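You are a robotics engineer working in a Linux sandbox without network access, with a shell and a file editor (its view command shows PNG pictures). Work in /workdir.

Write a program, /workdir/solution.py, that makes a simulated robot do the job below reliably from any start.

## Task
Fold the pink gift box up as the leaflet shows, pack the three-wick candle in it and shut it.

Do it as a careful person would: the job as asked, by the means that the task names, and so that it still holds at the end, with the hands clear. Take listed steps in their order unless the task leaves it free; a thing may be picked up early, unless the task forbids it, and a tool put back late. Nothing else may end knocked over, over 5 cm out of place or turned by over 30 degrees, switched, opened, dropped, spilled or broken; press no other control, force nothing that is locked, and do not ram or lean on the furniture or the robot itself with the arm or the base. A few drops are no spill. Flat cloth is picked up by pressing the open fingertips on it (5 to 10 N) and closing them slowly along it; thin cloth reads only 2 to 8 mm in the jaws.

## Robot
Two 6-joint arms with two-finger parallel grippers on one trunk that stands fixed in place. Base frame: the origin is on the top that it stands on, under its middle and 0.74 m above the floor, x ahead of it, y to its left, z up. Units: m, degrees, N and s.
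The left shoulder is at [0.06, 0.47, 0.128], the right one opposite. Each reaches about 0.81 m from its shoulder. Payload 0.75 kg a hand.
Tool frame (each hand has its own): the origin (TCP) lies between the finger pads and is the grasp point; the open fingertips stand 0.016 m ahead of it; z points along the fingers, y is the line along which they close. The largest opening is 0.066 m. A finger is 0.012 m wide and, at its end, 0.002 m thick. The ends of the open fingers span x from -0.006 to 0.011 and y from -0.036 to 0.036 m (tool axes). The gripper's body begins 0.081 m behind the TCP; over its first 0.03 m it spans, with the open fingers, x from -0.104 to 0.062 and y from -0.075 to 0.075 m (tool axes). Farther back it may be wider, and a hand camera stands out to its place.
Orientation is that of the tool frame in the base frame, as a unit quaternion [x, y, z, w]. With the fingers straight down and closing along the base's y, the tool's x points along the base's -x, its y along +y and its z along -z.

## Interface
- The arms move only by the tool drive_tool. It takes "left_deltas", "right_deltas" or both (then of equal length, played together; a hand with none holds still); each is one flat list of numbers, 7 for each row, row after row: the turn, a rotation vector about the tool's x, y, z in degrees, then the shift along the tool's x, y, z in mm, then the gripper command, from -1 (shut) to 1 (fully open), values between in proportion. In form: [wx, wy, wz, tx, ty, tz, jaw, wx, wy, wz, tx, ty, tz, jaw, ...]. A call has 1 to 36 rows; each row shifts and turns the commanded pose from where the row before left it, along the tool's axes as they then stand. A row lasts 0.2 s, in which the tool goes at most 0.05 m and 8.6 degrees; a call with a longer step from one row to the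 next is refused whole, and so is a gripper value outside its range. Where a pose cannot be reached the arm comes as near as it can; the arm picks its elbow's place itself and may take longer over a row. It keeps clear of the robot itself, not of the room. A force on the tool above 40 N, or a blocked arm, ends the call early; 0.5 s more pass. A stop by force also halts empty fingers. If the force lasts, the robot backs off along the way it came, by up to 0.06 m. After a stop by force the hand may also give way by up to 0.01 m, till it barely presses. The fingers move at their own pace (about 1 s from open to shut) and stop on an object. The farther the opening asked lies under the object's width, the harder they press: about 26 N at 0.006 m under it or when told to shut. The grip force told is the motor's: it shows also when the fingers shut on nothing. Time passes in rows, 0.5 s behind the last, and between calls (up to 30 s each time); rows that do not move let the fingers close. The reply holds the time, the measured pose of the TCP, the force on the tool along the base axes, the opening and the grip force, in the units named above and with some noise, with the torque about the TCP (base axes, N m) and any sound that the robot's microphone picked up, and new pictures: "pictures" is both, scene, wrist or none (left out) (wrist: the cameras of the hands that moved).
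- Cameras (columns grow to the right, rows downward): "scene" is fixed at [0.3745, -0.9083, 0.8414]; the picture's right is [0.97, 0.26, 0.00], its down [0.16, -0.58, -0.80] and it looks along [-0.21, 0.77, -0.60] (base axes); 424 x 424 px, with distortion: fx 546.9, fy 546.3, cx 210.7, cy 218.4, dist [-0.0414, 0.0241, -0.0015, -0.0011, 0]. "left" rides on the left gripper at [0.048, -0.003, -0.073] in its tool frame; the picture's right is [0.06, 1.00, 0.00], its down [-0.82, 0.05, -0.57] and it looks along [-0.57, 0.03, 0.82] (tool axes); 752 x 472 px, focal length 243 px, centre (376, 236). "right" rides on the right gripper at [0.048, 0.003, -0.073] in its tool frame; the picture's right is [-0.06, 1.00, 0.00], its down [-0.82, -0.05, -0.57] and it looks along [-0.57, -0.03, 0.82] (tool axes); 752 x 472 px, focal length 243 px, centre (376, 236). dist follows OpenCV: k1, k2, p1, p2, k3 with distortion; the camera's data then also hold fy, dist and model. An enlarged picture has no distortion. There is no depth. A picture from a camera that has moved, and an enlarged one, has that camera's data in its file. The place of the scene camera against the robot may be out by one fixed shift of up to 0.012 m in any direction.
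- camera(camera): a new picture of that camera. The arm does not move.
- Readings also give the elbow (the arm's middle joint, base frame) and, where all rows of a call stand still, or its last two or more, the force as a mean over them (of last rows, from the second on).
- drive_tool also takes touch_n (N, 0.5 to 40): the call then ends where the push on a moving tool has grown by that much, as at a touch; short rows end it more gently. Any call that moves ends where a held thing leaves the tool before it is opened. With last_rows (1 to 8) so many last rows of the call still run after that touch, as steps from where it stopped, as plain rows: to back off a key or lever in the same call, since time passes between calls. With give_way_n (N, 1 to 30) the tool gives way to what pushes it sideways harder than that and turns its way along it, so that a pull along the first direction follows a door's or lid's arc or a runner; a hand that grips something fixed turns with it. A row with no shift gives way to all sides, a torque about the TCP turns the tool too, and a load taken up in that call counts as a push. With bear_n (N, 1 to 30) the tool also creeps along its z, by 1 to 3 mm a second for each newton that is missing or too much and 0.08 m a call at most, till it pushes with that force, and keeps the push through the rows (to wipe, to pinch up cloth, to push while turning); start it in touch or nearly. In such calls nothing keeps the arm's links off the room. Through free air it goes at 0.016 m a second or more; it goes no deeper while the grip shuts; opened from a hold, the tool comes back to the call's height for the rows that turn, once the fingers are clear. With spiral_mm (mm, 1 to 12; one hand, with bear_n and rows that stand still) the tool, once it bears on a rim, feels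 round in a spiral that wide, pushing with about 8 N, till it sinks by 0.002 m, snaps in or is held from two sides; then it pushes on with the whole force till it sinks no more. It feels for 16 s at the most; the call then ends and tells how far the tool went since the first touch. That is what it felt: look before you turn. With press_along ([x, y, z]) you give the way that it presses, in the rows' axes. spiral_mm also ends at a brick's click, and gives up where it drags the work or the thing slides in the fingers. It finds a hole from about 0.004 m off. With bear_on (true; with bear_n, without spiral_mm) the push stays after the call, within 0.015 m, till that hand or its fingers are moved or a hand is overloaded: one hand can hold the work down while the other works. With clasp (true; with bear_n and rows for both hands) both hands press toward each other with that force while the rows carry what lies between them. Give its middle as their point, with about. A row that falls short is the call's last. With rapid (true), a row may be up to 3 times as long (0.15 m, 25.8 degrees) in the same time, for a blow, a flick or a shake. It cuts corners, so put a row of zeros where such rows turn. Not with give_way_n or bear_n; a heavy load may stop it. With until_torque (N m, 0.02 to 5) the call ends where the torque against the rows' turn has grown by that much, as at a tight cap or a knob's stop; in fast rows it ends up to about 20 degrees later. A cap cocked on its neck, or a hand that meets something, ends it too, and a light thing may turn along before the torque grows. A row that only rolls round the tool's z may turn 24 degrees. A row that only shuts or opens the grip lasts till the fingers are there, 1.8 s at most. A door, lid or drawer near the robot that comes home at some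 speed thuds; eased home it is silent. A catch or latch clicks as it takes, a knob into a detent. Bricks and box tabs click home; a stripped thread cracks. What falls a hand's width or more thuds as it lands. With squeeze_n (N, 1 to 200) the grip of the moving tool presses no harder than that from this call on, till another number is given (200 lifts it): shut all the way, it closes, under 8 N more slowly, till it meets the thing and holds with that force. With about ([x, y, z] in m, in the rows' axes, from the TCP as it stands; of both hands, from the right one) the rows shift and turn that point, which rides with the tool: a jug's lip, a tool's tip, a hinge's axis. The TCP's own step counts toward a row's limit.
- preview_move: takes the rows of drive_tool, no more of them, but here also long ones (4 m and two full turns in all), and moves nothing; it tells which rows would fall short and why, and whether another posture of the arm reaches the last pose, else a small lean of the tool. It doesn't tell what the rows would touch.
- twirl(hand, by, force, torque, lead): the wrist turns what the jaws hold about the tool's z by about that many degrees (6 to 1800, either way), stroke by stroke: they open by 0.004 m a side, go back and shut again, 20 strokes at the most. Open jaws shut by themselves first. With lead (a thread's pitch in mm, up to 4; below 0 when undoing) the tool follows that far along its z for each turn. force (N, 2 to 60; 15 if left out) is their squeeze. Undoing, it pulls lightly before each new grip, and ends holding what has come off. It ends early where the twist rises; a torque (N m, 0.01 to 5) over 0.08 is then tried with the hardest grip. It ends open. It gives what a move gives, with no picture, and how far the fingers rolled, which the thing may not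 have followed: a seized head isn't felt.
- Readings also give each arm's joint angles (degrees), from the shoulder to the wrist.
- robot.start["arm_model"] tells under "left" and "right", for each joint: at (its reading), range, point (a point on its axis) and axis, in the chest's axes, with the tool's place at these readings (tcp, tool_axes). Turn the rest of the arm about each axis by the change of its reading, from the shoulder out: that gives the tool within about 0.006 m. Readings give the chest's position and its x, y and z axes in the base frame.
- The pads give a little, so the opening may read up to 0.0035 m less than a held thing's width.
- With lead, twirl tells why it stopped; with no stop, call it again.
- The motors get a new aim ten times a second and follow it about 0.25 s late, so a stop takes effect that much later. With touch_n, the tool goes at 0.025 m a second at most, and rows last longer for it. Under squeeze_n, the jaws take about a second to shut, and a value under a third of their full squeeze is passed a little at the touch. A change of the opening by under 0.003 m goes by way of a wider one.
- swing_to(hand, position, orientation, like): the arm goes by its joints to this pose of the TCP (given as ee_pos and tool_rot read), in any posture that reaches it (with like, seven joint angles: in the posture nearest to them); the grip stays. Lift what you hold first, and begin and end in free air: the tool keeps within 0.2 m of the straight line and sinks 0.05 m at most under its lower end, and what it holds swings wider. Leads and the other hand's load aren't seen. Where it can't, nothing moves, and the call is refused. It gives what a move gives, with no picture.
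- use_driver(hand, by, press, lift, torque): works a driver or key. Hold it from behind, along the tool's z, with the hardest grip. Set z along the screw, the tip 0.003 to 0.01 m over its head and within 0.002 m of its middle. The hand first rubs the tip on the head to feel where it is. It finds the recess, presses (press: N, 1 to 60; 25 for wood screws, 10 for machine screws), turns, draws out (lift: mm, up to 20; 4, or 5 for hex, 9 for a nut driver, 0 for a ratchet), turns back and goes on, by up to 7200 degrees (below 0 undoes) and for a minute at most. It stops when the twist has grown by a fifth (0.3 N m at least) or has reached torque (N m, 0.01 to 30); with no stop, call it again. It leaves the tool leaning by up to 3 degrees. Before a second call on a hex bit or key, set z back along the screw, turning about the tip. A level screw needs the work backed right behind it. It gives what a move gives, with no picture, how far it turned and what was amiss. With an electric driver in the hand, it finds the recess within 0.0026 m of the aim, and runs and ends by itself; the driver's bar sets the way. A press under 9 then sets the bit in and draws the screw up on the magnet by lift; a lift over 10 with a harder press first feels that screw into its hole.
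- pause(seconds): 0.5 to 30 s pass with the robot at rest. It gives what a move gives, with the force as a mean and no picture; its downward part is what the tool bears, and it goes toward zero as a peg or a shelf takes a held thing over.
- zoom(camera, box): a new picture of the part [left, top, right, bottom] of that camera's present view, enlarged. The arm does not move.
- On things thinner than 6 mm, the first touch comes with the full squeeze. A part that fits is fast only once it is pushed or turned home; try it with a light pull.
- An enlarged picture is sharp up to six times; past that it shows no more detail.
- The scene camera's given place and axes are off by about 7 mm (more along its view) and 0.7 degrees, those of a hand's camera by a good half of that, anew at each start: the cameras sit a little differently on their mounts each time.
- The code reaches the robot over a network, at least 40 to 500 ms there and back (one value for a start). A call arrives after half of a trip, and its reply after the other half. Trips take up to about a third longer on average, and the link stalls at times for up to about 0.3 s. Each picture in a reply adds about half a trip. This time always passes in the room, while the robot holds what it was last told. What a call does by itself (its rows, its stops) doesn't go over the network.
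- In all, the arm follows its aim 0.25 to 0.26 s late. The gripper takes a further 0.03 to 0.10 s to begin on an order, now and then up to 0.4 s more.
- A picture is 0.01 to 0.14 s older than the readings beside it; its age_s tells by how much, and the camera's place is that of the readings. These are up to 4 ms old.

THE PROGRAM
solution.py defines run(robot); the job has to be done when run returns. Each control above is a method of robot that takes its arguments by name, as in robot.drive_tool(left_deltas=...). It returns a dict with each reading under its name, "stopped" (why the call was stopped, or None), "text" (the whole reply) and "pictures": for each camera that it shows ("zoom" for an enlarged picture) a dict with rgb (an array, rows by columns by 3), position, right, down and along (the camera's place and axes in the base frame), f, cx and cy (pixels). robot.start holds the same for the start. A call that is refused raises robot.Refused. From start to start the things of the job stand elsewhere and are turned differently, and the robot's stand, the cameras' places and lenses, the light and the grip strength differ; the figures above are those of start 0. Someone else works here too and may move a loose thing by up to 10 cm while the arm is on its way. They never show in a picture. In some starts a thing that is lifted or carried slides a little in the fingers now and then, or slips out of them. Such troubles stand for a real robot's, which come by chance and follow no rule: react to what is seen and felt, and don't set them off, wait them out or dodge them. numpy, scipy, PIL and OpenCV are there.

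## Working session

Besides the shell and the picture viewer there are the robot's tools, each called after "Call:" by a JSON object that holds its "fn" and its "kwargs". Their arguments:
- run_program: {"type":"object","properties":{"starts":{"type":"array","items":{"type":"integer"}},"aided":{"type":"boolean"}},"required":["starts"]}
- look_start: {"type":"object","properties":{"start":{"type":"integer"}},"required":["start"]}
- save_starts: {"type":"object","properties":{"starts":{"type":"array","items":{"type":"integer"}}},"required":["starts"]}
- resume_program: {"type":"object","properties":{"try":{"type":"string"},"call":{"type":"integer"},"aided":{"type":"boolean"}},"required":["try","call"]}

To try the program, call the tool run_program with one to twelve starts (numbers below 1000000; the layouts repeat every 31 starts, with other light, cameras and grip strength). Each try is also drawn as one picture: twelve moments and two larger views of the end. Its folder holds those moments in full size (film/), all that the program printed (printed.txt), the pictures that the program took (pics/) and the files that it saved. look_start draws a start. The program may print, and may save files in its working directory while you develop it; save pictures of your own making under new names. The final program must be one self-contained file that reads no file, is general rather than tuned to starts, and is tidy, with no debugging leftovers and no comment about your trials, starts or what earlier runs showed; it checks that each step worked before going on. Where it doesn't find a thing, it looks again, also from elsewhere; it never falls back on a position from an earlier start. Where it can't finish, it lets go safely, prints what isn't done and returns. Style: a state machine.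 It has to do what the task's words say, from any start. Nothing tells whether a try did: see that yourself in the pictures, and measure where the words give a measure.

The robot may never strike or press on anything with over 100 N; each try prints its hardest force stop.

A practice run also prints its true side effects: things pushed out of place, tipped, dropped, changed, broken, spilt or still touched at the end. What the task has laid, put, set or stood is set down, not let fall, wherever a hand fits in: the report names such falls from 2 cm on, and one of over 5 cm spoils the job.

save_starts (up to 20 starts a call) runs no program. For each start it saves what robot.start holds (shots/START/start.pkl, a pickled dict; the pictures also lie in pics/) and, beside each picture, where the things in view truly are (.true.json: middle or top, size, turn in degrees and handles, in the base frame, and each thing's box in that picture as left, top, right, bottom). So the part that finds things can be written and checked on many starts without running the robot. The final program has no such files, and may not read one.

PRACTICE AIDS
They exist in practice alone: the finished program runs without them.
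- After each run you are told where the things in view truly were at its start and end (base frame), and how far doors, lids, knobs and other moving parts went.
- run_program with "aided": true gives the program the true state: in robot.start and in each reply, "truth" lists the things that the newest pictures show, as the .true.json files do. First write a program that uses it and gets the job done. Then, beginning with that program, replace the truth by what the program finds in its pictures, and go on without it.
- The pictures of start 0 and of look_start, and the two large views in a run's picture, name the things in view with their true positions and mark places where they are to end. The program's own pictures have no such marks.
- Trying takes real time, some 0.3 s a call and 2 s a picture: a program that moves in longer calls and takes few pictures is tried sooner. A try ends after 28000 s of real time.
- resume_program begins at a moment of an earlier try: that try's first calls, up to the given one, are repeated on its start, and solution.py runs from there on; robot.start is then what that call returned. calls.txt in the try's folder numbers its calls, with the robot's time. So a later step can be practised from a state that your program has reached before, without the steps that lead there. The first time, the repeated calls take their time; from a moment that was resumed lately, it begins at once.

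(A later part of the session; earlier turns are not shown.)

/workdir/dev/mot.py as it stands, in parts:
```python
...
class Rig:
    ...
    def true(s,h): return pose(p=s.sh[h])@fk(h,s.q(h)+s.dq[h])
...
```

```bash
cd /workdir/dev; cat geo.py c29.py st.py e13.py; cat mk.sh lg.sh rs.py
```

```text
# name: parent, a point of the hinge, the way the flat panel points from it, outline of the flat panel
def _panels():
    notch=[(106,11),(101,9.5),(97.5,6),(96,0),(97.5,-6),(101,-9.5),(106,-11)]
    tuck=[(-211.7,73.3),(-236,73.3),(-244,71.5),(-251.5,66.5),(-256,60),(-258,52)]
    P={'base':(None,(0,0),(1,0),[(54,88.3),(-54,88.3),(-54,-88.3),(54,-88.3)]),
       'front':('base',(54,0),(1,0),[(54,-85.3),(106,-85.3),*notch[::-1],(106,85.3),(54,85.3)]),
       'back':('base',(-54,0),(-1,0),[(-54,85.3),(-107,85.3),(-107,-85.3),(-54,-85.3)]),
       'lid':('back',(-107,0),(-1,0),[(-107,77),(-211.7,77),(-211.7,-77),(-107,-77)]),
       'tuck':('lid',(-211.7,0),(-1,0),tuck+[(u,-v) for u,v in tuck[::-1]])}
    ear=[(56.5,85),(103.8,85),(102.3,109),(88.3,134),(60,134),(56.5,130.5)]
    for s,n in((1,'L'),(-1,'R')):
        side={'fear':('front',85,ear),'bear':('back',85,[(-u,v) for u,v in ear[::-1]]),
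              'wing':('lid',77,[(-109.5,77),(-110.5,85),(-114,92),(-120,99),(-128,106),(-140,114),(-153,121.3),(-189,121.3),(-204.5,77)]),
              'outer':('base',88.3,[(55,88.3),(55,141.3),(-55,141.3),(-55,88.3)]),
              'top':('outer'+n,141.3,[(50.5,141.3),(50.5,148.1),(-50.5,148.1),(-50.5,141.3)]),
              'inner':('top'+n,148.1,[(50.5,148.1),(48,198),(-48,198),(-50.5,148.1)])}
        for k,(parent,v0,line) in side.items(): P[k+n]=(parent,(0,v0*s),(0,s),[(u,v*s) for u,v in line[::s]])
    return P
PANELS=_panels(); HINGES=list(PANELS)[1:]
def folded(angles):
    T={'base':np.eye(4)}
    for k in HINGES:
        parent,h,d,_=PANELS[k]; h=np.array([*h,1.5]); R=rv(np.array([d[1],-d[0],0])*rad(angles.get(k,0)))
        T[k]=T[parent]@pose(R,h-R@h)
    return T
CAL29=[([0.0221934,0.01799,-0.0202644,-0.0236154,0.0730581,0.0086813],[7.465,0.997,1.294]),([-0.00007,-0.004422,0.004529,-0.00003,-0.004572,-0.015071],[-1.74,1.378,-1.357])]
HOME=Aim((230,220,150),lean(0,15),66)
def setup(robot):
    g=Rig(robot)
    for h,(a,b) in zip(HANDS,CAL29): g.dq[h]=np.array(a); g.sh[h]=np.array(b); g.sync(h)
    for h in HANDS: g.swing(h,HOME)
    g.call('camera',camera='scene'); g.frame()
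    return g
def finger(p,M,gap,d,f=(0,0,0)):
    "aim at which the fingertip on the side d has its lowest corner at p"
    s=np.sign(M[:,1]@d); return Aim(np.array(p,float)-M[:,1]*s*gap/2+M[:,0]*5.5*np.clip(M[2,0]*8,-1,1),M,gap,f)
def look(g):
    g.call('camera',camera='scene'); g.frame()
def hold(g,h,u,v,M,gap=66,N=10):
    a=Aim((u,v,3+5.5*abs(M[2,0])),M,gap); g.swing(h,a.by(0,0,110)); g.move(h,a.by(0,0,10)); g.go(h,a,a.but(f=(0,0,-N)),step=6)
def leave(g,h,rise=110):
    a=g.now(h); a=a.but(p=np.r_[g.tip(h)[:2],a.p[2]],f=np.zeros(3),m=np.zeros(3)); g.go(h,a,a.by(0,0,12),step=12); g.go(h,a.by(0,0,rise))
def yaw(F): return deg(np.arctan2(F[1,0],F[0,0]))
def drag(g,x,y,turn,N=5):
    F0=g.F; y0=yaw(F0); u=np.clip(125*np.tan(rad(y0+turn)/2),-40,40)
    A={h:Aim((u*SIDE[h],125,3),slant(90,8,-90),0) for h in HANDS}
    for h in HANDS: g.swing(h,A[h].by(0,0,120))
    g.both(*[[A[h].by(0,0,12)] for h in HANDS]); A={h:a.but(f=np.array([0,0,-N])) for h,a in A.items()}; g.both([A[L]],[A[R]],step=6)
    n=int(max(abs(turn-y0)/5,np.hypot(*(F0[:2,3]-(x,y)))/14,1))+1
    Fs=[pose(Rz(rad(y0+(turn-y0)*t)),F0[:3,3]+t*((x,y,0)-F0[:3,3])) for t in np.linspace(0,1,n+1)[1:]]
    g.F=Fs[-1]; g.play({h:[A[h].mirrored(h).into(F) for F in Fs] for h in HANDS})
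    for h in HANDS: g.show(h,f"dragged {g.r[h+'_ft_force']}")
    w=[A[h].but(p=np.r_[g.tip(h)[:2],3],f=np.zeros(3)) for h in HANDS]; g.both(*[[b.by(0,0,14)] for b in w],step=12); g.both(*[[b.by(0,0,120)] for b in w]); look(g); log(g.F[:2,3],yaw(g.F))
def prise(g,h,hinge,d,width,M,gap,F,top=42,only=None):
    "lifts a flap by the friction of one pad on its edge, so that it stays a little open"
    d=np.array([*d,0.]); H=np.array([*hinge,0.]); P=lambda r,w,f=0:finger(H+d*r+[0,0,w],M,gap,d,-f*d)
    g.swing(h,P(width+8,110)); g.move(h,P(width+8,6))
    z=g.touch(h,P(width+8,1))+1; g.show(h,f'down {z:.1f}',only)
    g.work(h,P(width+4,z),P(width-2,z,F),step=3); e=(g.tip(h)-g.now(h).p)@d-2; g.show(h,f'push {e:.1f}',only)
    g.work(h,*[P(width*cos(a)+e,z+1+width*sin(a),F) for a in np.linspace(0,top,5)[1:]],step=6,pictures='scene'); g.show(h,'up',only)
    g.work(h,P(width*cos(top)+e+2,z+width*sin(top)),P(width+e+10,z+18),step=8,pictures='scene'); g.show(h,'off',only)
    return z,e
def front(g):
    hold(g,R,-24,15,slant(180,28,180)); look(g)
    h=L; v=25; d=(1,0,0)
    z,e=prise(g,h,(54,v),(1,0),52,lean(10,15,90),44,5.5)
    M=lean(38,15,90); P=lambda a,r,f=0:finger((54+r*cos(a)+1.5*sin(a),v,z+1.5+r*sin(a)-1.5*cos(a)),M,40,d,(-f*sin(a),0,f*cos(a)))
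    g.move(h,P(12,64)); g.work(h,P(1,60),P(2,46),step=4,pictures='scene'); g.show(h,'under')
    for a in((20,40,60),(80,100,120),(135,150)):
        g.work(h,*[P(b,40,2) for b in a],step=7,pictures='scene'); g.expect(front=a[-1]); g.show(h,f'{a} {force(g,h)}')
    g.go(h,P(157,40,8),step=3,pictures='scene'); g.show(h,f'press {force(g,h)}')
    g.work(h,P(135,42),P(110,50),P(95,75),step=8); g.expect(front=87); g.go(h,P(90,120),pictures='scene'); g.show(h,'free'); leave(g,R)
def back(g):
    g.swing(R,Aim((-100,170,130),slant(90,10,-90),66))
    hold(g,L,5,15,slant(0,22,180),N=10); look(g); h=R
    z,e=prise(g,h,(-74,85),(0,1),49,slant(90,10,-90),66,3.5,top=34)
    M=slant(90,55,-90); P=lambda u,v,w,f=(0,0,0):finger((u,v,w+z),M,50,(0,1,0),f)
    g.move(h,P(-80,148,25),P(-80,145,8)); g.go(h,P(-80,140,3),step=3); g.show(h,'low')
    g.work(h,P(-82,125,3),P(-88,105,3),P(-92,95,5),P(-94,90,10),P(-94,76,14),step=5,pictures='scene'); g.expect(back=17); g.show(h,'under')
    def P(a,v=72,f=2,r=42):
        M=slant(np.interp(a,(60,110),(90,97)),55,-90-np.clip((a-25)*1.1,0,70))
        return finger((-54-r*cos(a)-1.5*sin(a),v,z+1.5+r*sin(a)-1.5*cos(a)),M,50,(-sin(a),0,-cos(a)),(f*sin(a),0,f*cos(a)))
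    for aa in((35,55),(75,95),(115,)):
        g.work(h,*[P(a) for a in aa],step=6,pictures='scene'); g.expect(back=aa[-1]); g.show(h,aa)
    g.work(h,P(90,72,1),P(62,74,0),P(58,150,0).by(0,0,10),step=9); g.expect(back=60); g.go(h,g.now(h).by(0,40,50),pictures='scene'); g.show(h,'free')
    P=lambda a,r=38,f=2:Aim((-54-r*cos(a)-3*sin(a),66,z+5+r*sin(a)-2*cos(a)),slant(160,np.interp(a,(90,150),(62,56)),-20),0,(f*sin(a),0,f*cos(a)))
    g.swing(h,P(60,f=0).by(-50,130,60)); g.go(h,P(60,f=0).by(-50,50,5)); g.work(h,P(60,f=0).by(-25,0,0),P(65,f=0),step=12,pictures='scene'); g.expect(back=68); g.show(h,'behind')
    for aa in((80,95),(110,122)):
        g.work(h,*[P(a) for a in aa],step=6,pictures='scene'); g.expect(back=aa[-1]); g.show(h,f'{aa} {force(g,h)}')
    g.go(h,g.now(h).but(f=np.array([.5,0,-3])))
    a=g.now(L).but(f=np.zeros(3),m=np.zeros(3)); g.go(L,a,a.by(10,0,22),a.by(28,0,48),a.by(50,0,68),a.by(170,60,90),step=15,pictures='scene'); g.show(h,'alone')
    for a,f in((135,3),(148,4),(157,8)):
        g.go(h,P(a,38,f).but(f=np.array([.3,0,-f])),step=4,pictures='scene'); g.expect(back=a); g.show(h,f'{a} {force(g,h)}')
    g.zoomat((0,0,40),150)
    g.go(h,P(135),P(110,f=1),P(85,f=0),P(70,f=0).by(-40,40,0),step=9,pictures='scene'); g.expect(back=87); g.show(h,'free')
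def run(robot):
    g=setup(robot)
    drag(g,228,-10,48)
    if abs(yaw(g.F)-48)>9: return
    front(g)
    if g.ang.get('front',87)>60: back(g)
#!/bin/bash
cd /workdir/dev; cat "$@" > ../solution.py; python3 -m py_compile ../solution.py
#!/bin/bash
cd /workdir; d=$(ls -d runs/* | tail -1); cat $d/log.txt | sed 's/  */ /g; s/\[ /[/g'; tail -5 $d/printed.txt
"rs.py try call files... : build solution.py with the rig's state of that call"
import sys,pickle,base64,glob,subprocess
d=glob.glob(f'/workdir/runs/{sys.argv[1]}*')[0]; f=open(d+'/snaps.pkl','rb'); S={}
while True:
    try: x=pickle.load(f); S[x['n']]=x
    except EOFError: break
n=int(sys.argv[2]); k=max(i for i in S if i<=n); x=S[k]; x['n']=n
open('/workdir/dev/state.py','w').write(f"STATE={base64.b64encode(pickle.dumps(x))!r}\n")
subprocess.run(['/workdir/dev/mk.sh',*sys.argv[3:],'state.py']); print(d.split('/')[-1],n,'from snap',k)
```

View /workdir/start0/pics/000_scene.png

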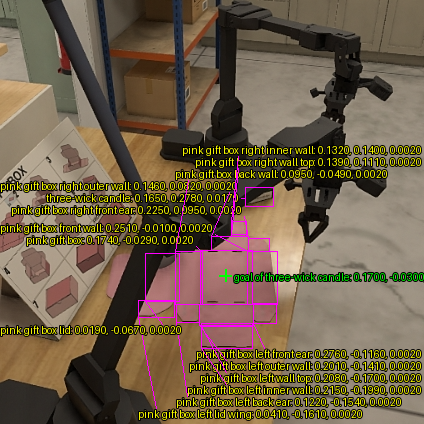

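```bash
cd /workdir; cat dev/e14.py dev/dry.py dev/srch.py; ls runs; ls runs/032*; cat runs/032*/log.txt | sed 's/  */ /g; s/\[ /[/g'; cat runs/032*/calls.txt | head -40
```

```text
def run(robot):
    g=setup(robot); h=R; s=-1
    for name,M,gap,N in(('vert open',slant(0,0),66,8),('closed inplane',slant(90,18,-90),0,8),('closed level',slant(90,18,0),0,8),('open level',slant(90,25,0),30,8),('open level',slant(90,25,0),30,15),('vert closed',slant(90,0),0,8)):
        a=Aim((0,0,3+5.5*abs(M[2,0])),M,gap); g.move(h,a.by(0,0,10)); a=a.but(f=np.array([0,0,-N])); g.go(h,a,step=5); look(g); p0=g.tip(h)
        a=g.now(h); g.go(h,a.by(s*45,0,0),step=8,pictures='scene'); g.show(h,f'{name} hand {g.tip(h)-p0} f {force(g,h)}')
        leave(g,h,25); look(g); s=-s
"""dry run of solution.py: python3 dry.py [call numbers to draw]"""
import sys,os,itertools
os.chdir('/tmp'); exec(open('/workdir/solution.py').read())
from scipy.spatial import ConvexHull
def bx(x,y,z): return np.array(list(itertools.product(x,y,z)),float)
def pieces(g):
    P={'rail':bx((-17,20),(-75,75),(-73,-100)),'cam':bx((20,62),(-12,12),(-71,-92)),'motor':bx((-38,28),(-30,30),(-100,-132)),
       'd405':np.array([(x,y,z) for y in(-25,25) for x,z in((-102,-95),(-113,-118),(-72,-138),(-38,-132),(-38,-114),(-58,-114))],float),'wrist':bx((-40,20),(-32,32),(-132,-220))}
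    for s in(1,-1): P['f+' if s>0 else 'f-']=np.vstack([bx(x,(s*(g/2+a),s*(g/2+b)),(z,)) for x,a,b,z in(((-1,10),0,1.5,16),((-19,20),5,24,-36),((-25,28),7,26,-52),((-18,20),7,26,-73))])
    return P
_c={}
def model(g):
    g=round(g)
    if g not in _c:
        o={}
        for k,V in pieces(g).items():
            H=ConvexHull(V); E={tuple(sorted((t[i],t[i-1]))) for t in H.simplices for i in range(3)}
            S=np.vstack([np.linspace(V[a],V[b],int(np.linalg.norm(V[a]-V[b])/8)+2) for a,b in E]); o[k]=(V,H.equations,S,H.simplices)
        _c[g]=o
    return _c[g]
def fill(line):
    c=np.array(line,'f4'); lo=c.min(0); hi=c.max(0); G=[p for p in itertools.product(np.arange(lo[0],hi[0],5),np.arange(lo[1],hi[1],5)) if cv2.pointPolygonTest(c,(float(p[0]),float(p[1])),False)>0]
    E=np.vstack([np.linspace(a,b,int(np.linalg.norm(a-b)/3)+2) for a,b in zip(c,np.roll(c,1,0))]); Q=np.vstack([E]+([G] if G else [])); return np.c_[Q,np.full(len(Q),1.5)]
PTS={k:fill(v[3]) for k,v in PANELS.items()}
def dist(eq,P): return (P@eq[:,:3].T+eq[:,3]).max(1).min()
def draw(st,F,ang,views=((0,20),(90,10),(0,90)),c=(0,0,70),sc=.95,n=480):
    tris=[]
    for k,T in folded(ang).items(): tris.append((app(T,np.c_[PANELS[k][3],np.full(len(PANELS[k][3]),1.5)]),(230,150,170)))
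    for h,(T,g) in st.items():
        for k,(V,eq,S,sx) in model(g).items():
            W=app(inv(F)@T,V); tris+=[(W[t],(90,140,220) if h==L else (110,200,110)) for t in sx]
    out=[]
    for az,el in views:
        d=np.array([cos(az)*cos(el),sin(az)*cos(el),sin(el)]); r=np.array([-sin(az),cos(az),0]); up=np.cross(d,r); im=np.full((n,n,3),255,'u1'); zb=np.full((n,n),-1e9); Y,X=np.mgrid[:n,:n]
        for W,col in tris:
            Q=np.c_[(W-c)@r*sc+n/2,n/2-(W-c)@up*sc,W@d]; m=np.zeros((n,n),'u1'); cv2.fillPoly(m,[Q[:,:2].round().astype('i4')],1); m=m>0
            if not m.any(): continue
            a=np.linalg.lstsq(np.c_[Q[:,:2],np.ones(len(Q))],Q[:,2],rcond=None)[0]; z=np.clip(a[0]*X[m]+a[1]*Y[m]+a[2],Q[:,2].min(),Q[:,2].max()); N=np.linalg.svd(W-W.mean(0))[2][2]
            ok=z>zb[m]; ys,xs=Y[m][ok],X[m][ok]; zb[ys,xs]=z[ok]; im[ys,xs]=np.array(col)*(.5+.5*abs(N@unit(d+up*.7+r*.4)))
        out.append(im)
    return np.hstack(out)
class Fake:
    class Refused(Exception): pass
    def __init__(s):
        s.start=pickle.load(open('/workdir/shots/29/start.pkl','rb')); s.ang={}; s.n=0; s.ims=[]; s.g=None; s.t=0
        s.q={h:canon(h,s.start[h+'_joint angles']) for h in HANDS}; s.gap={h:66 for h in HANDS}
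    def expect(s,g,ang): s.ang.update(ang)
    def reply(s):
        s.n+=1; r={'text':'','stopped':None,'t':s.t,'pictures':{'scene':s.start['pictures']['scene'],'zoom':None},'truth':[{'name':'pink gift box','centre':BOX,'yaw':YAW[0],'tilt':0},{'name':'three-wick candle','centre':[.108,.269,.017],'yaw':28}]}
        for h in HANDS:
            q=s.q[h]; T=fk(h,q); a=deg(q); k=-SIDE[h]
            r.update({h+'_ee_pos':T[:3,3]/1000,h+'_tool_rot':Rot.from_matrix(T[:3,:3]).as_quat(),h+'_joint angles':[k*a[0],a[1],0,a[2],k*a[3],a[4],k*a[5]],h+'_opening':s.gap[h]/1000})
        return r
    def swing_to(s,hand,like,**k): s.q[hand]=canon(hand,like); s.t+=2.5; print('  swing',hand,deg(s.q[hand]).round()) if (s.q[hand]<LO).any() or (s.q[hand]>HI).any() or 'q' in sys.argv else 0; return s.reply()
    def camera(s,**k): return s.reply()
    zoom=pause=camera
    def drive_tool(s,**k):
        for h in HANDS:
            D=np.reshape(k.get(h+'_deltas',[]),(-1,7))
            if len(D) and(np.linalg.norm(D[:,:3],axis=1).max()>8.6 or np.linalg.norm(D[:,3:6],axis=1).max()>50): print('ROW TOO LONG',s.n+1)
        s.t+=.2*max(len(k.get(h+'_deltas',[]))/7 for h in HANDS)+.9
        return s.reply()
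BOX=[.222,-.014,.002];YAW=[90]
fake=Fake(); _play=Rig.play
def play(g,ways,**kw):
    n=max(len(w) for w in ways.values()); bad={}; qa=dict(g.qaim); n0=fake.n
    def note(k,v,lim):
        if v<lim: bad[k]=min(v,bad.get(k,1e9))
    for i in range(n):
        A={h:ways[h][min(i,len(ways[h])-1)] if h in ways else g.aim[h] for h in HANDS}; T={h:A[h].T() for h in HANDS}; Mo={h:model(A[h].gap) for h in HANDS}
        for h in ways:
            q=ik(h,T[h],qa[h]); note(h[0]+':jump',-deg(abs(q-qa[h]).max()),-14); qa[h]=q
            for j in range(6): note(f'{h[0]}:lim{j}',deg(min(q[j]-LO[j],HI[j]-q[j])),8)
            note(h[0]+':elbow',-deg(q[2]),-152); note(h[0]+':straight',deg(q[2]),40); note(h[0]+':sing',abs(deg(q[4])),12)
            for k,(V,eq,S,_) in Mo[h].items():
                if k[0]!='f': note(f'{h[0]}:{k}/table',app(T[h],V)[:,2].min(),12)
            for k,(V,eq,S,_) in Mo[h].items():
                W=app(T[h],S); note(f'{h[0]}:{k}/mast',(np.hypot(W[:,0],W[:,1])-np.where(W[:,2]<90,55,30)).min(),20)
        D=inv(T[L])@T[R]
        if np.linalg.norm(D[:3,3])<330:
            for a,(_,eq,_,_) in Mo[L].items():
                for b,(_,_,S,_) in Mo[R].items(): note(f'L{a}/R{b}',dist(eq,app(D,S)),15)
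        if i==n-1:
            B=folded(fake.ang)
            for h in HANDS:
                for p,Q in PTS.items():
                    Q=app(inv(T[h])@g.F@B[p],Q)
                    for k,(V,eq,S,_) in Mo[h].items():
                        if k[0]=='f': note(f'{h[0]}:shank/{p}',dist(eq,np.vstack([Q[Q[:,2]<4],[999,0,0]]))-1.5,1)
                        else: note(f'{h[0]}:{k}/{p}',dist(eq,Q)-1.5,8)
    r=_play(g,ways,**kw); BOX[:2]=g.F[:2,3]/1000; YAW[0]=90+deg(np.arctan2(g.F[1,0],g.F[0,0]))
    for h in ways: fake.q[h]=g.qaim[h]; fake.gap[h]=g.aim[h].gap
    g.r.update(fake.reply()); fake.n-=1
    if bad: print(f'#{fake.n} line {sys._getframe(2).f_lineno} {sys._getframe(2).f_code.co_name}',' '.join(f'{k}={v:.0f}' for k,v in bad.items()))
    if any(n0<int(a)<=fake.n for a in sys.argv[1:] if a.isdigit()): fake.ims.append(draw({h:(T[h],A[h].gap) for h in HANDS},g.F,fake.ang))
    return r
Rig.play=play
if __name__=='__main__':
    run(fake); print('calls',fake.n,'time',round(fake.t))
    if fake.ims: cv2.imwrite('/workdir/pics/m1.png',np.vstack(fake.ims)[...,::-1])
import sys; sys.argv=sys.argv[:1]; __name__='x'
exec(open('/workdir/dev/dry.py').read())
def clear(h,F,a,ang,other=None,skip=(),deep=4):
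    "dict of margins (mm or deg) of an aim given in the box frame for the left hand"
    T=a.mirrored(h).into(F).T(); q=ik(h,T); d=deg(q); o={}
    o['lim']=deg(np.minimum(q-LO,HI-q)).min()-8; o['elb']=152-d[2]; o['str']=d[2]-40; o['sing']=abs(d[4])-14; o['q4']=100-abs(d[3])
    Mo=model(a.gap); B=folded(ang); P={p:app(inv(T)@F@B[p],Q) for p,Q in PTS.items() if p not in skip}
    for k,(V,eq,S,_) in Mo.items():
        W=app(T,S); o[k+'/mast']=(np.hypot(W[:,0],W[:,1])-np.where(W[:,2]<90,55,30)).min()-20
        if k[0]!='f': o[k+'/table']=app(T,V)[:,2].min()-12
        for p,Q in P.items():
            if k[0]=='f': o['shank/'+p]=min(o.get('shank/'+p,99),3*(dist(eq,np.vstack([Q[Q[:,2]<deep],[999,0,0]]))-1.5))
            else: o[k+'/'+p]=dist(eq,Q)-6
    if other is not None:
        D=inv(T)@other.mirrored(OTHER[h]).into(F).T()
        for k,(_,eq,_,_) in Mo.items():
            for b,(_,_,S,_) in model(other.gap).items(): o[k+'/o'+b]=dist(eq,app(D,S))-10
    return o,d
def search(h,F,cases,azs,tilts,rolls,other=None,top=5,**kw):
    out=[]
    for az,t,r in itertools.product(azs,tilts,rolls):
        w={}
        for mk,ang in cases:
            o,d=clear(h,F,mk(slant(az,t,r)),ang,other,**kw)
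            for k,v in o.items(): w[k]=min(v,w.get(k,1e9))
        s=sorted(w.items(),key=lambda x:x[1])[:3]; out.append((s[0][1]+.2*min(s[1][1],5)+.1*min(s[2][1],5),az,t,r,s,d))
    out.sort(key=lambda x:-x[0])
    for sc,az,t,r,s,d in out[:top]: print((az,t,r),' '.join(f'{k}={v:.0f}' for k,v in s),d.round().astype(int))
def station(x,y,yaw): return pose(Rz(rad(yaw)),(x,y,0))
002_start1
004_start7
005_start4
006_start4
007_start4
008_start4
009_start29
010_start29
011_start29
012_start29
013_start29
014_start29
015_start29
016_start29
017_start29
018_start29
019_start1
019_start29
019_start7
020_start29
021_start29
022_start29
023_start29
024_start29
025_start29
026_start29
027_start29
028_start29
029_start29
030_start29
031_start29
032_start29
calls.txt
film
film.png
log.txt
pics
printed.txt
snaps.pkl
solution.py
#8 dragged [4.4, 9.3, 7.0] l [49 128 2] e [9.3 2.9 -1.4] g0 |2,5,2 y-8 t0
#8 dragged [-12.6, -10.4, 13.7] r [-51 123 2] e [-10.6 -2. -1. ] g0 |2,5,2 y-8 t0
[226. -5.] 40.0
#19 down -2.3 l [94 24 3] e [1. 4.1 -0. ] g44 |0,0,2 y0 t0
#20 push -5.9 l [79 21 4] e [-3.9 1.7 0.8] g47 |-6,-2,2 y3 t0
#21 up l [29 29 36] e [-36.5 9. -2.2] g44 |-19,-1,2 y13 t0
#22 off l [88 20 20] e [-0.8 0.3 -0.8] g44 |-19,-1,2 y13 t0
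#24 under l [88 19 12] e [3.5 -0.6 -0.1] g40 |-19,-1,2 y13 t0
#25 (20, 40, 60) [-0.5 0.1 -0.1] l [50 21 45] e [-10.2 1.3 -0.9] g40 |-19,-1,2 y13 t0
#26 (80, 100, 120) [-1.4 -2.3 -2.3] l [11 23 50] e [-9.2 3.3 2.4] g40 |-19,-1,2 y13 t0
#27 (135, 150) [-0.7 -0.8 -1.5] l [0 23 31] e [-4.6 3.6 -2.6] g40 |-19,-1,2 y13 t0
#28 press [-0.4 0. -0.9] l [-8 33 17] e [-10.5 13.8 -12.6] g40 |-19,-1,2 y13 t0
#30 free l [42 20 126] e [1.9 0. -5.9] g40 |-19,-1,2 y13 t0
1 1.8 s swing_to
2 4.1 s swing_to
3 4.4 s camera
4 5.9 s swing_to
5 7.3 s swing_to
6 9.4 s drive_tool
7 10.9 s drive_tool
8 13.8 s drive_tool
9 15.3 s drive_tool
10 17.1 s drive_tool
11 17.4 s camera
12 20.2 s swing_to
13 22.4 s drive_tool
14 24.5 s drive_tool
15 24.8 s camera
16 27.4 s swing_to
17 29.9 s drive_tool
18 31.4 s drive_tool
19 32.3 s drive_tool
20 34.4 s drive_tool
21 36.8 s drive_tool
22 39.1 s drive_tool
23 42.0 s drive_tool
24 44.4 s drive_tool
25 46.8 s drive_tool
26 48.9 s drive_tool
27 50.6 s drive_tool
28 52.5 s drive_tool
29 55.6 s drive_tool
30 56.8 s drive_tool
31 59.0 s drive_tool
32 60.5 s drive_tool
```

```bash
cd /workdir/dev; cat e10.py e12.py; cat ../runs/025*/log.txt | sed 's/  */ /g; s/\[ /[/g'; cat ../runs/027*/log.txt | sed 's/  */ /g; s/\[ /[/g'
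```

```text
def span(A,d,tilt,gap,cam,side=0):
    "hand whose inner fingertip is at A and whose outer one lies gap along d, raised by tilt"
    d=np.array([*d,0.]); y=d*cos(tilt)+[0,0,sin(tilt)]; z=d*sin(tilt)-[0,0,cos(tilt)]
    return Aim(np.array(A,float)+y*gap/2,framex(z,[cos(cam),sin(cam),0]),gap)
def flip(g,h,E,d,cam,tilts,th=-2,F=4.5,N=10,only=None):
    d3=np.array([*d,0.]); A=np.array([*E,3.])-d3*62
    a=span(A,d,th,66,cam); g.swing(h,a.by(0,0,90)); g.move(h,a.by(0,0,6)); g.show(h,'over',only)
    z=g.touch(h,a); A[2]+=z; a=span(A,d,th,66,cam); f=np.array([0,0,-N]); m=lambda a:np.cross(A-a.p,f)/1000
    g.go(h,a.but(f=f,m=m(a))); g.show(h,f'down {z:.1f}',only)
    a=span(A,d,th,62,cam); a=a.but(f=f,m=m(a),gap=0).mirrored(h).into(g.F); g.play({h:[a]*6},squeeze_n=F,pictures='scene'); g.show(h,'shut',only)
    for t in tilts:
        gap=g.r[h+'_opening']*1000; a=span(A,d,t,gap,cam); g.go(h,a.but(f=f,m=m(a),gap=0),step=3,turn=2,pictures='scene'); g.show(h,f't{t}',only)
        if gap<25: break
    return A
def run(robot):
    g=setup(robot)
    A=flip(g,R,(0,198),(0,1),0,(5,12,20,30,40))
    g.zoomat((0,-150,30),90)
    a=g.now(R); g.go(R,a.but(gap=66,f=np.zeros(3),m=np.zeros(3))); g.go(R,g.now(R).by(0,0,80),pictures='scene'); g.show(R,'free')
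    g.swing(R,HOME); g.frame()
    A=flip(g,L,(106,35),(1,0),90,(5,12,20,30,40))
    g.zoomat((80,30,30),90)
    a=g.now(L); g.go(L,a.but(gap=66,f=np.zeros(3),m=np.zeros(3))); g.go(L,g.now(L).by(0,0,80),pictures='scene'); g.show(L,'free')
def run(robot):
    g=resume(robot); h=R
    g.go(h,g.now(h).but(f=np.zeros(3)).by(20,0,50))
    M=slant(25,35,-90+25); P=lambda u,w,f=(0,0,0):Aim((u,30,w),M,0,f)
    g.move(h,P(120,60),P(118,8)); g.go(h,P(116,4),step=2); g.show(h,'low')
    g.work(h,P(98,4),step=3,pictures='scene'); g.show(h,f'under {force(g,h)}')
    for a in(20,40,60,75,90,110,130,150,165,180):
        r=40; g.work(h,P(54+r*cos(a)+1.5*sin(a),1.5+r*sin(a)-1.5*cos(a)+2*(a>140)),step=4,pictures='scene'); g.show(h,f'{a} {force(g,h)}'); g.expect(front=a)
    g.go(h,g.now(h).but(f=np.array([0,0,-8.])),pictures='scene'); g.show(h,'press'); g.zoomat((30,0,20),110)
    g.work(h,*[P(54+42*cos(a)+3,3+42*sin(a)) for a in(150,120,90,60)],step=5,pictures='scene'); g.show(h,'back')
    M=slant(90,20,-90)
    g.go(h,P(90,90),P(35,90),P(35,40),pictures='scene'); g.show(h,'free')
    for a in(70,45,20,0):
        g.work(h,P(54+40*cos(a)-6*sin(a),5+40*sin(a)),step=5,pictures='scene'); g.show(h,f'{a} {force(g,h)}')
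    g.work(h,*[P(54+40*cos(a)-8,6+40*sin(a)) for a in(30,60,90,120)],step=8,pictures='scene'); g.show(h,'rev')
#5 over r [0 169 7] e [-0.1 -0.3 -1. ] g66 |-0,0,2 y0 t0
#7 down -1.2 r [-2 171 0] e [-2.1 2.4 -0.3] g66 |-0,0,2 y0 t0
#8 shut r [-2 169 1] e [-2. 1.6 -0.2] g60 topR1 |-1,-0,2 y0 t0
#9 t5 r [-2 167 4] e [-1.6 1.8 -0.4] g60 topR5 innerR4 |-0,1,2 y0 t0
#10 t12 r [-2 166 8] e [-2. 1.1 -0.4] g59 topR8 innerR8 |1,2,2 y0 t0
#11 t20 r [-2 163 11] e [-2. -1.1 -0.5] g59 topR13 innerR12 |2,4,2 y0 t0
#12 t30 r [-2 159 16] e [-2. -2.1 -0.5] g58 topR16 innerR19 |2,5,2 y0 t0
#13 t40 r [-2 156 20] e [-2.1 -2.6 -0.6] g57 topR16 innerR30 |2,5,2 y0 t0
#16 free r [1 157 95] e [0.7 -1.4 -5.4] g66 topR3 innerR11 |2,6,2 y0 t0
#19 over l [75 36 7] e [-1.7 1. -0.7] g66 topR3 innerR11 |0,0,2 y0 t0
#21 down -1.2 l [75 37 1] e [-1.9 1.7 -0.1] g66 topR3 innerR11 |0,0,2 y0 t0
#22 shut l [77 38 0] e [2.4 3. -0.5] g45 topR3 innerR11 |-7,1,2 y0 t0
#23 t5 l [63 38 0] e [-3.4 2.9 -3.7] g10 topR3 innerR11 |-16,1,2 y1 t0
#24 t12 l [49 38 0] e [0.3 3.4 -2.9] g0 topR3 innerR11 |-23,1,2 y1 t0
#27 free l [48 35 76] e [-0.8 0.3 -7.1] g66 topR3 innerR11 |-52,-1,2 y2 t0
#19 low r [116 30 3] e [-0.3 0.1 -0.9] g0 outerL1 front8 |-1,4,2 y-1 t0
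#20 under [-1.2 -0.6 -1.4] r [103 34 1] e [5.5 3.6 -2.6] g0 outerL1 front8 |-1,5,2 y-1 t0
#21 20 [-2.2 0.5 -0.3] r [99 35 6] e [7.3 5.3 -7.8] g0 outerL1 front13 |-4,4,2 y-2 t0
#22 40 [-2.3 -0.2 -1.4] r [96 36 16] e [9.9 5.6 -9.7] g0 outerL1 front25 |-4,4,2 y-2 t0
#23 60 [-1.9 -1. -1.4] r [86 37 27] e [10.8 6.8 -7.9] g0 front39 |-7,3,2 y-2 t0
#24 75 [-2. -1. -1.1] r [78 36 36] e [12.4 6.4 -4. ] g0 front51 |-7,3,2 y-2 t0
#25 90 [-1.8 -1.5 -1.7] r [68 35 41] e [12.8 5.2 -1. ] g0 front64 |-7,3,2 y-2 t0
#26 110 [-1.1 -1.1 -1.1] r [50 32 35] e [8.3 2.2 -4.7] g0 front84 |-7,3,2 y-2 t0
#27 130 [-0.9 -2.2 -2.6] r [37 33 31] e [8. 2.9 -2.5] g0 front108 |-7,3,2 y-2 t0
#28 150 [-0.4 -2.9 -3.4] r [26 33 25] e [6.3 2.5 0. ] g0 front131 |-7,3,2 y-2 t0
#29 165 [-0.5 -4. -5.9] r [23 32 21] e [7. 1.9 6. ] g0 fearL-10 fearR-10 front140 |-7,3,2 y-2 t0
#30 180 [-0.2 -5.5 -8. ] r [21 32 19] e [7.5 2. 14.4] g0 fearL-23 fearR-23 front145 |-7,3,2 y-2 t0
#31 press r [20 31 16] e [6.4 0.6 11.3] g0 fearL-43 fearR-43 front151 |-7,3,2 y-2 t0
#33 back r [79 32 38] e [0.7 2.5 -1. ] g0 fearL-33 fearR-33 front87 |-7,3,2 y-2 t0
#34 free r [33 31 42] e [-1.6 0.7 1.9] g0 fearL-33 fearR-33 front87 |-7,3,2 y-2 t0
#35 70 [1.3 0.2 2.4] r [53 31 42] e [-9. 1.3 -0.6] g0 fearL-30 fearR-29 front66 back2 |-4,3,3 y-2 t2
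#36 45 [1.1 -0.8 -0.1] r [75 29 34] e [-2.8 -0.6 0.6] g0 fearL-5 fearR-5 front44 |-2,4,2 y-1 t0
#37 20 [0.9 -0.4 0.1] r [86 30 20] e [-3.5 -0.3 1. ] g0 fearL-2 fearR-2 front22 |-2,4,2 y-1 t0
#38 0 [-0.1 0.9 0.3] r [93 28 7] e [-1. -2.1 2. ] g0 front6 |-2,4,2 y-1 t0
#39 rev r [24 31 36] e [-1.7 1.2 -4.3] g0 fearL-3 fearR-3 front34 |-2,4,2 y-1 t0
```

```bash
cd /workdir/dev; cat qc.py; cat e9.py; python3 -c "
import json;d=json.load(open('/workdir/shots/29/pics/000_scene.true.json'))
for t in (d if isinstance(d,list) else d.get('things',d)): print(t)
" | cut -c1-330 | head -8
```

```text
HALF=[(96,0),(97.5,6),(101,9.5),(106,11),(106,85.3),(103.8,85.3),(102.3,109),(88.3,134),(60,134),(56.5,130.5),None,(55,135),(55,141.3),(50.5,141.3),(50.5,148),(48,198),(38,198),None,(18,198),(-18,198),None,(-38,198),(-48,198),(-50.5,148),(-50.5,141.3),(-55,141.3),(-55,135),None,(-56.5,130.5),(-60,134),(-88.3,134),(-102.3,109),(-104,85.5),None,(-109.5,77),(-110.5,85),(-114,92),(-120,99),(-128,106),(-140,114),(-153,121.3),(-189,121.3),(-204.5,77.5),(-211.7,77.5),(-211.7,73.3),(-236,73.3),(-244,71.5),(-251.5,66.5),(-256,60),(-258,52),(-258,0)]
def outline(step=4):
    P=[];N=[];I=[]
    for s in(1,-1):
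        for k,(a,b) in enumerate(zip(HALF[:-1],HALF[1:])):
            if a is None or b is None: continue
            a=np.array(a,float)*[1,s];b=np.array(b,float)*[1,s];L=np.linalg.norm(b-a);n=max(1,int(L/step));t=(b-a)/L
            for i in range(n):
                P.append([*(a+(b-a)*(i+.5)/n),3]);N.append([t[1]*s,-t[0]*s,0]);I.append(k)
    return np.array(P),np.array(N),np.array(I)
OP,ON,OI=outline()
def pinkness(rgb):
    f=cv2.GaussianBlur(rgb.astype(np.float32),(0,0),.7)+4
    a=np.log(f[...,0]/f[...,1]);b=np.log(f[...,2]/f[...,1])
    return np.clip((a-.1)/.2,0,1)*np.clip((b+.35)/.25,0,1)*np.clip((f[...,0]-40)/30,0,1)
def camR(pic):
    M=np.column_stack([pic['right'],pic['down'],pic['along']]);u,_,v=np.linalg.svd(M);return u@v
def pr(pic,C,Rc,P):
    d=(P-C)@Rc; return np.column_stack([pic['cx']+pic['f']*d[:,0]/d[:,2],pic['cy']+pic['f']*d[:,1]/d[:,2]])-.5,d[:,2]
def fitflat(pic,c,B):
    pk=pinkness(pic['rgb']); C0=B.T@(pic['position']-c)*1000; R0=B.T@camR(pic); x=np.zeros(6)
    pose=lambda x:(C0+x[:3],rv(x[3:]/200)@R0)
    for rng in (30,20,12,8,5,4,3):
        uv,z=pr(pic,*pose(x),OP); n=pr(pic,*pose(x),OP+ON*.5)[0]-uv
        t=pr(pic,*pose(x),OP+np.cross(ON,[0,0,.5]))[0]-uv; m=t[:,::-1]*[1,-1]; m/=np.linalg.norm(m,axis=1)[:,None]; m*=np.sign((m*n).sum(1))[:,None]
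        s=np.arange(-rng-2,rng+2.1,.5); Q=uv[:,None]+m[:,None]*s[:,None]
        pf=map_coordinates(pk,[Q[...,1],Q[...,0]],order=1,cval=np.nan)
        gr=np.nan_to_num(pf[:,:-4]-pf[:,4:]); k=gr.argmax(1); 
        w=np.clip(gr-.3*gr.max(1)[:,None],0,None)*(abs(np.arange(gr.shape[1])-k[:,None])<5); off=(w*s[2:-2]).sum(1)/(w.sum(1)+1e-9)
        far=uv+m*(off[:,None]+6); lum=map_coordinates(pic['rgb'][...,0].astype(float),[far[:,1],far[:,0]],order=1)
        ok=(gr.max(1)>.3)&(z>20)&(lum>70); tg=uv+m*off[:,None]
        f=lambda x:np.r_[((pr(pic,*pose(x),OP[ok])[0]-tg[ok])*m[ok]).sum(1),x/30]
        r=least_squares(f,x,loss='cauchy',f_scale=rng/4); x=r.x
    return x,pose(x),ok,r.fun[:-6]

def quickcal(g,F):
    out={}
    for h in HANDS:
        sg=SIDE[h]; D=[]
        g.swing(h,pose(grip(-90*sg,70),[230,230*sg,170]))
    for h in HANDS:
        sg=SIDE[h]; D=[]
        for k,(az,el,ro,p) in enumerate([(0,80,0,(0,130,120)),(25,60,30,(20,120,100)),(-25,60,-20,(-20,100,90)),(0,50,0,(0,70,80)),(0,90,-25,(10,140,110))]):
            g.go(h,F@pose(grip((-90+az)*sg,el,ro*sg),np.array(p)*[1,sg,1])); g.go(h,pictures='wrist'); pic=g.r['pictures'][h]
            x,(C,Rc),ok,r=fitflat(pic,F[:3,3]/1000,F[:3,:3]); log(h,ok.sum(),np.median(abs(r)),x)
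            if ok.sum()>80 and np.median(abs(r))<.6: D.append((F@pose(Rc,C),inv(g.read(h))@pose(camR(pic),pic['position']*1000),g.q(h)))
            pickle.dump((pic,g.read(h)),open(f'fing_{h}.pkl','wb'))
        def res(x):
            o=[]
            for Tw,M,q in D:
                T=pose(p=x[12:15])@fk(h,q+rad(x[:6]))@pose(rv(rad(x[9:12])),x[6:9])@M
                o+=[*(T[:3,3]-Tw[:3,3]),*(3*deg(rotvec(T[:3,:3]@Tw[:3,:3].T)))]
            return np.r_[o,x[:6]/3,x[6:9]/2,x[9:12]/.4,x[12:15]/3]
        r=least_squares(res,np.zeros(15)); log(h,r.x,r.fun[:-15].reshape(-1,6).std(0))
        g.go(h,pose(grip(-90*sg,70),[230,230*sg,170]))
        g.dq[h]=rad(r.x[:6]); g.sh[h]=r.x[12:15]
def run(robot):
    global FRIC,SAG
    g=Rig(robot); rng=np.random.default_rng(int(robot.start['left_ee_pos'][0]*1e4)); D=[]; FRIC=FRIC*1e-6; SAG=SAG*0
    for h in HANDS: g.sync(h); g.swing(h,Aim((230,260,150),lean(0,15),66).mirrored(h))
    g.call('camera',camera='scene'); box=g.box
    def rec(h,pic=False):
        D.append(dict(h=h,q=g.q(h),c=g.qaim[h].copy(),t=g.r['t'],pic=g.r['pictures'][h] if pic else None,T=g.read(h),f=g.r[h+'_ft_force'],m=g.r[h+'_torque'],gap=g.r[h+'_opening']))
    c=np.array(box['centre'])*1000
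    for h in HANDS:
        k=0
        while k<16:
            a=Aim((rng.uniform(100,330),rng.uniform(20,200)+c[1]*SIDE[h]*.5,rng.uniform(65,130)),lean(rng.uniform(-25,25),rng.uniform(-10,45),rng.uniform(30,210)),66)
            q=ik(h,a.mirrored(h).T())
            if q[2]>rad(150) or q[2]<rad(40) or abs(q[4])<.25 or abs(q[5])>2.6: continue
            k+=1; g.go(h,a,step=35,turn=8); rec(h); d=rng.normal(size=3)*15
            g.go(h,a.by(*d).but(M=a.M@rv(rng.normal(size=3)*.05)),step=6,turn=2); rec(h); g.go(h,g.now(h),pictures='wrist'); rec(h,True)
        g.go(h,Aim((230,280,170),lean(0,15),66))
    for d in D:
        if d['pic']: d['pic']['rgb']=cv2.imencode('.png',d['pic']['rgb'])[1]
    pickle.dump((box,D),open('e9.pkl','wb'))
{'name': 'pink gift box', 'centre': [0.222, -0.014, 0.002], 'size': [0.176, 0.108, 0.003], 'yaw': 89.0, 'tilt': 0, 'foot_top_z': [0.0, 0.003], 'box': [173, 218, 227, 258]}
{'name': 'three-wick candle', 'centre': [0.108, 0.269, 0.017], 'size': [0.125, 0.052, 0.034], 'yaw': 28.0, 'tilt': 0, 'foot_top_z': [0.0, 0.034], 'box': [257, 261, 297, 300]}
{'name': 'pink gift box inside', 'top': [0.218, -0.014, 0.003], 'size': [0.132, 0.081], 'yaw': 89.0}
{'name': 'pink gift box left front ear', 'centre': [0.3, -0.123, 0.002], 'handles': [[0.296, -0.141, 0.002]], 'moves': 'turns', 'axis': [-1.0, 0.01, 0.0], 'pivot': [0.302, -0.099, 0.002], 'now': -0.0, 'shut_open': [90.0, 0.0], 'box': [156, 218, 172, 229]}
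{'name': 'pink gift box front wall', 'centre': [0.302, -0.014, 0.002], 'moves': 'turns', 'axis': [-0.01, -1.0, 0.0], 'pivot': [0.276, -0.014, 0.002], 'now': 0.0, 'shut_open': [90.0, 0.0], 'box': [158, 226, 193, 263]}
{'name': 'pink gift box left outer wall', 'centre': [0.22, -0.129, 0.002], 'moves': 'turns', 'axis': [-1.0, 0.01, 0.0], 'pivot': [0.221, -0.102, 0.002], 'now': -0.0, 'shut_open': [90.0, 0.0], 'box': [168, 209, 205, 225]}
{'name': 'pink gift box left wall top', 'centre': [0.22, -0.158, 0.002], 'moves': 'turns', 'axis': [-1.0, 0.01, 0.0], 'pivot': [0.22, -0.155, 0.002], 'now': 0.0, 'shut_open': [90.0, 0.0], 'box': [168, 208, 198, 216]}
{'name': 'pink gift box right front ear', 'centre': [0.302, 0.094, 0.002], 'handles': [[0.298, 0.113, 0.002]], 'moves': 'turns', 'axis': [1.0, -0.01, 0.0], 'pivot': [0.304, 0.071, 0.002], 'now': -0.0, 'shut_open': [90.0, 0.0], 'box': [176, 258, 198, 272]}
```

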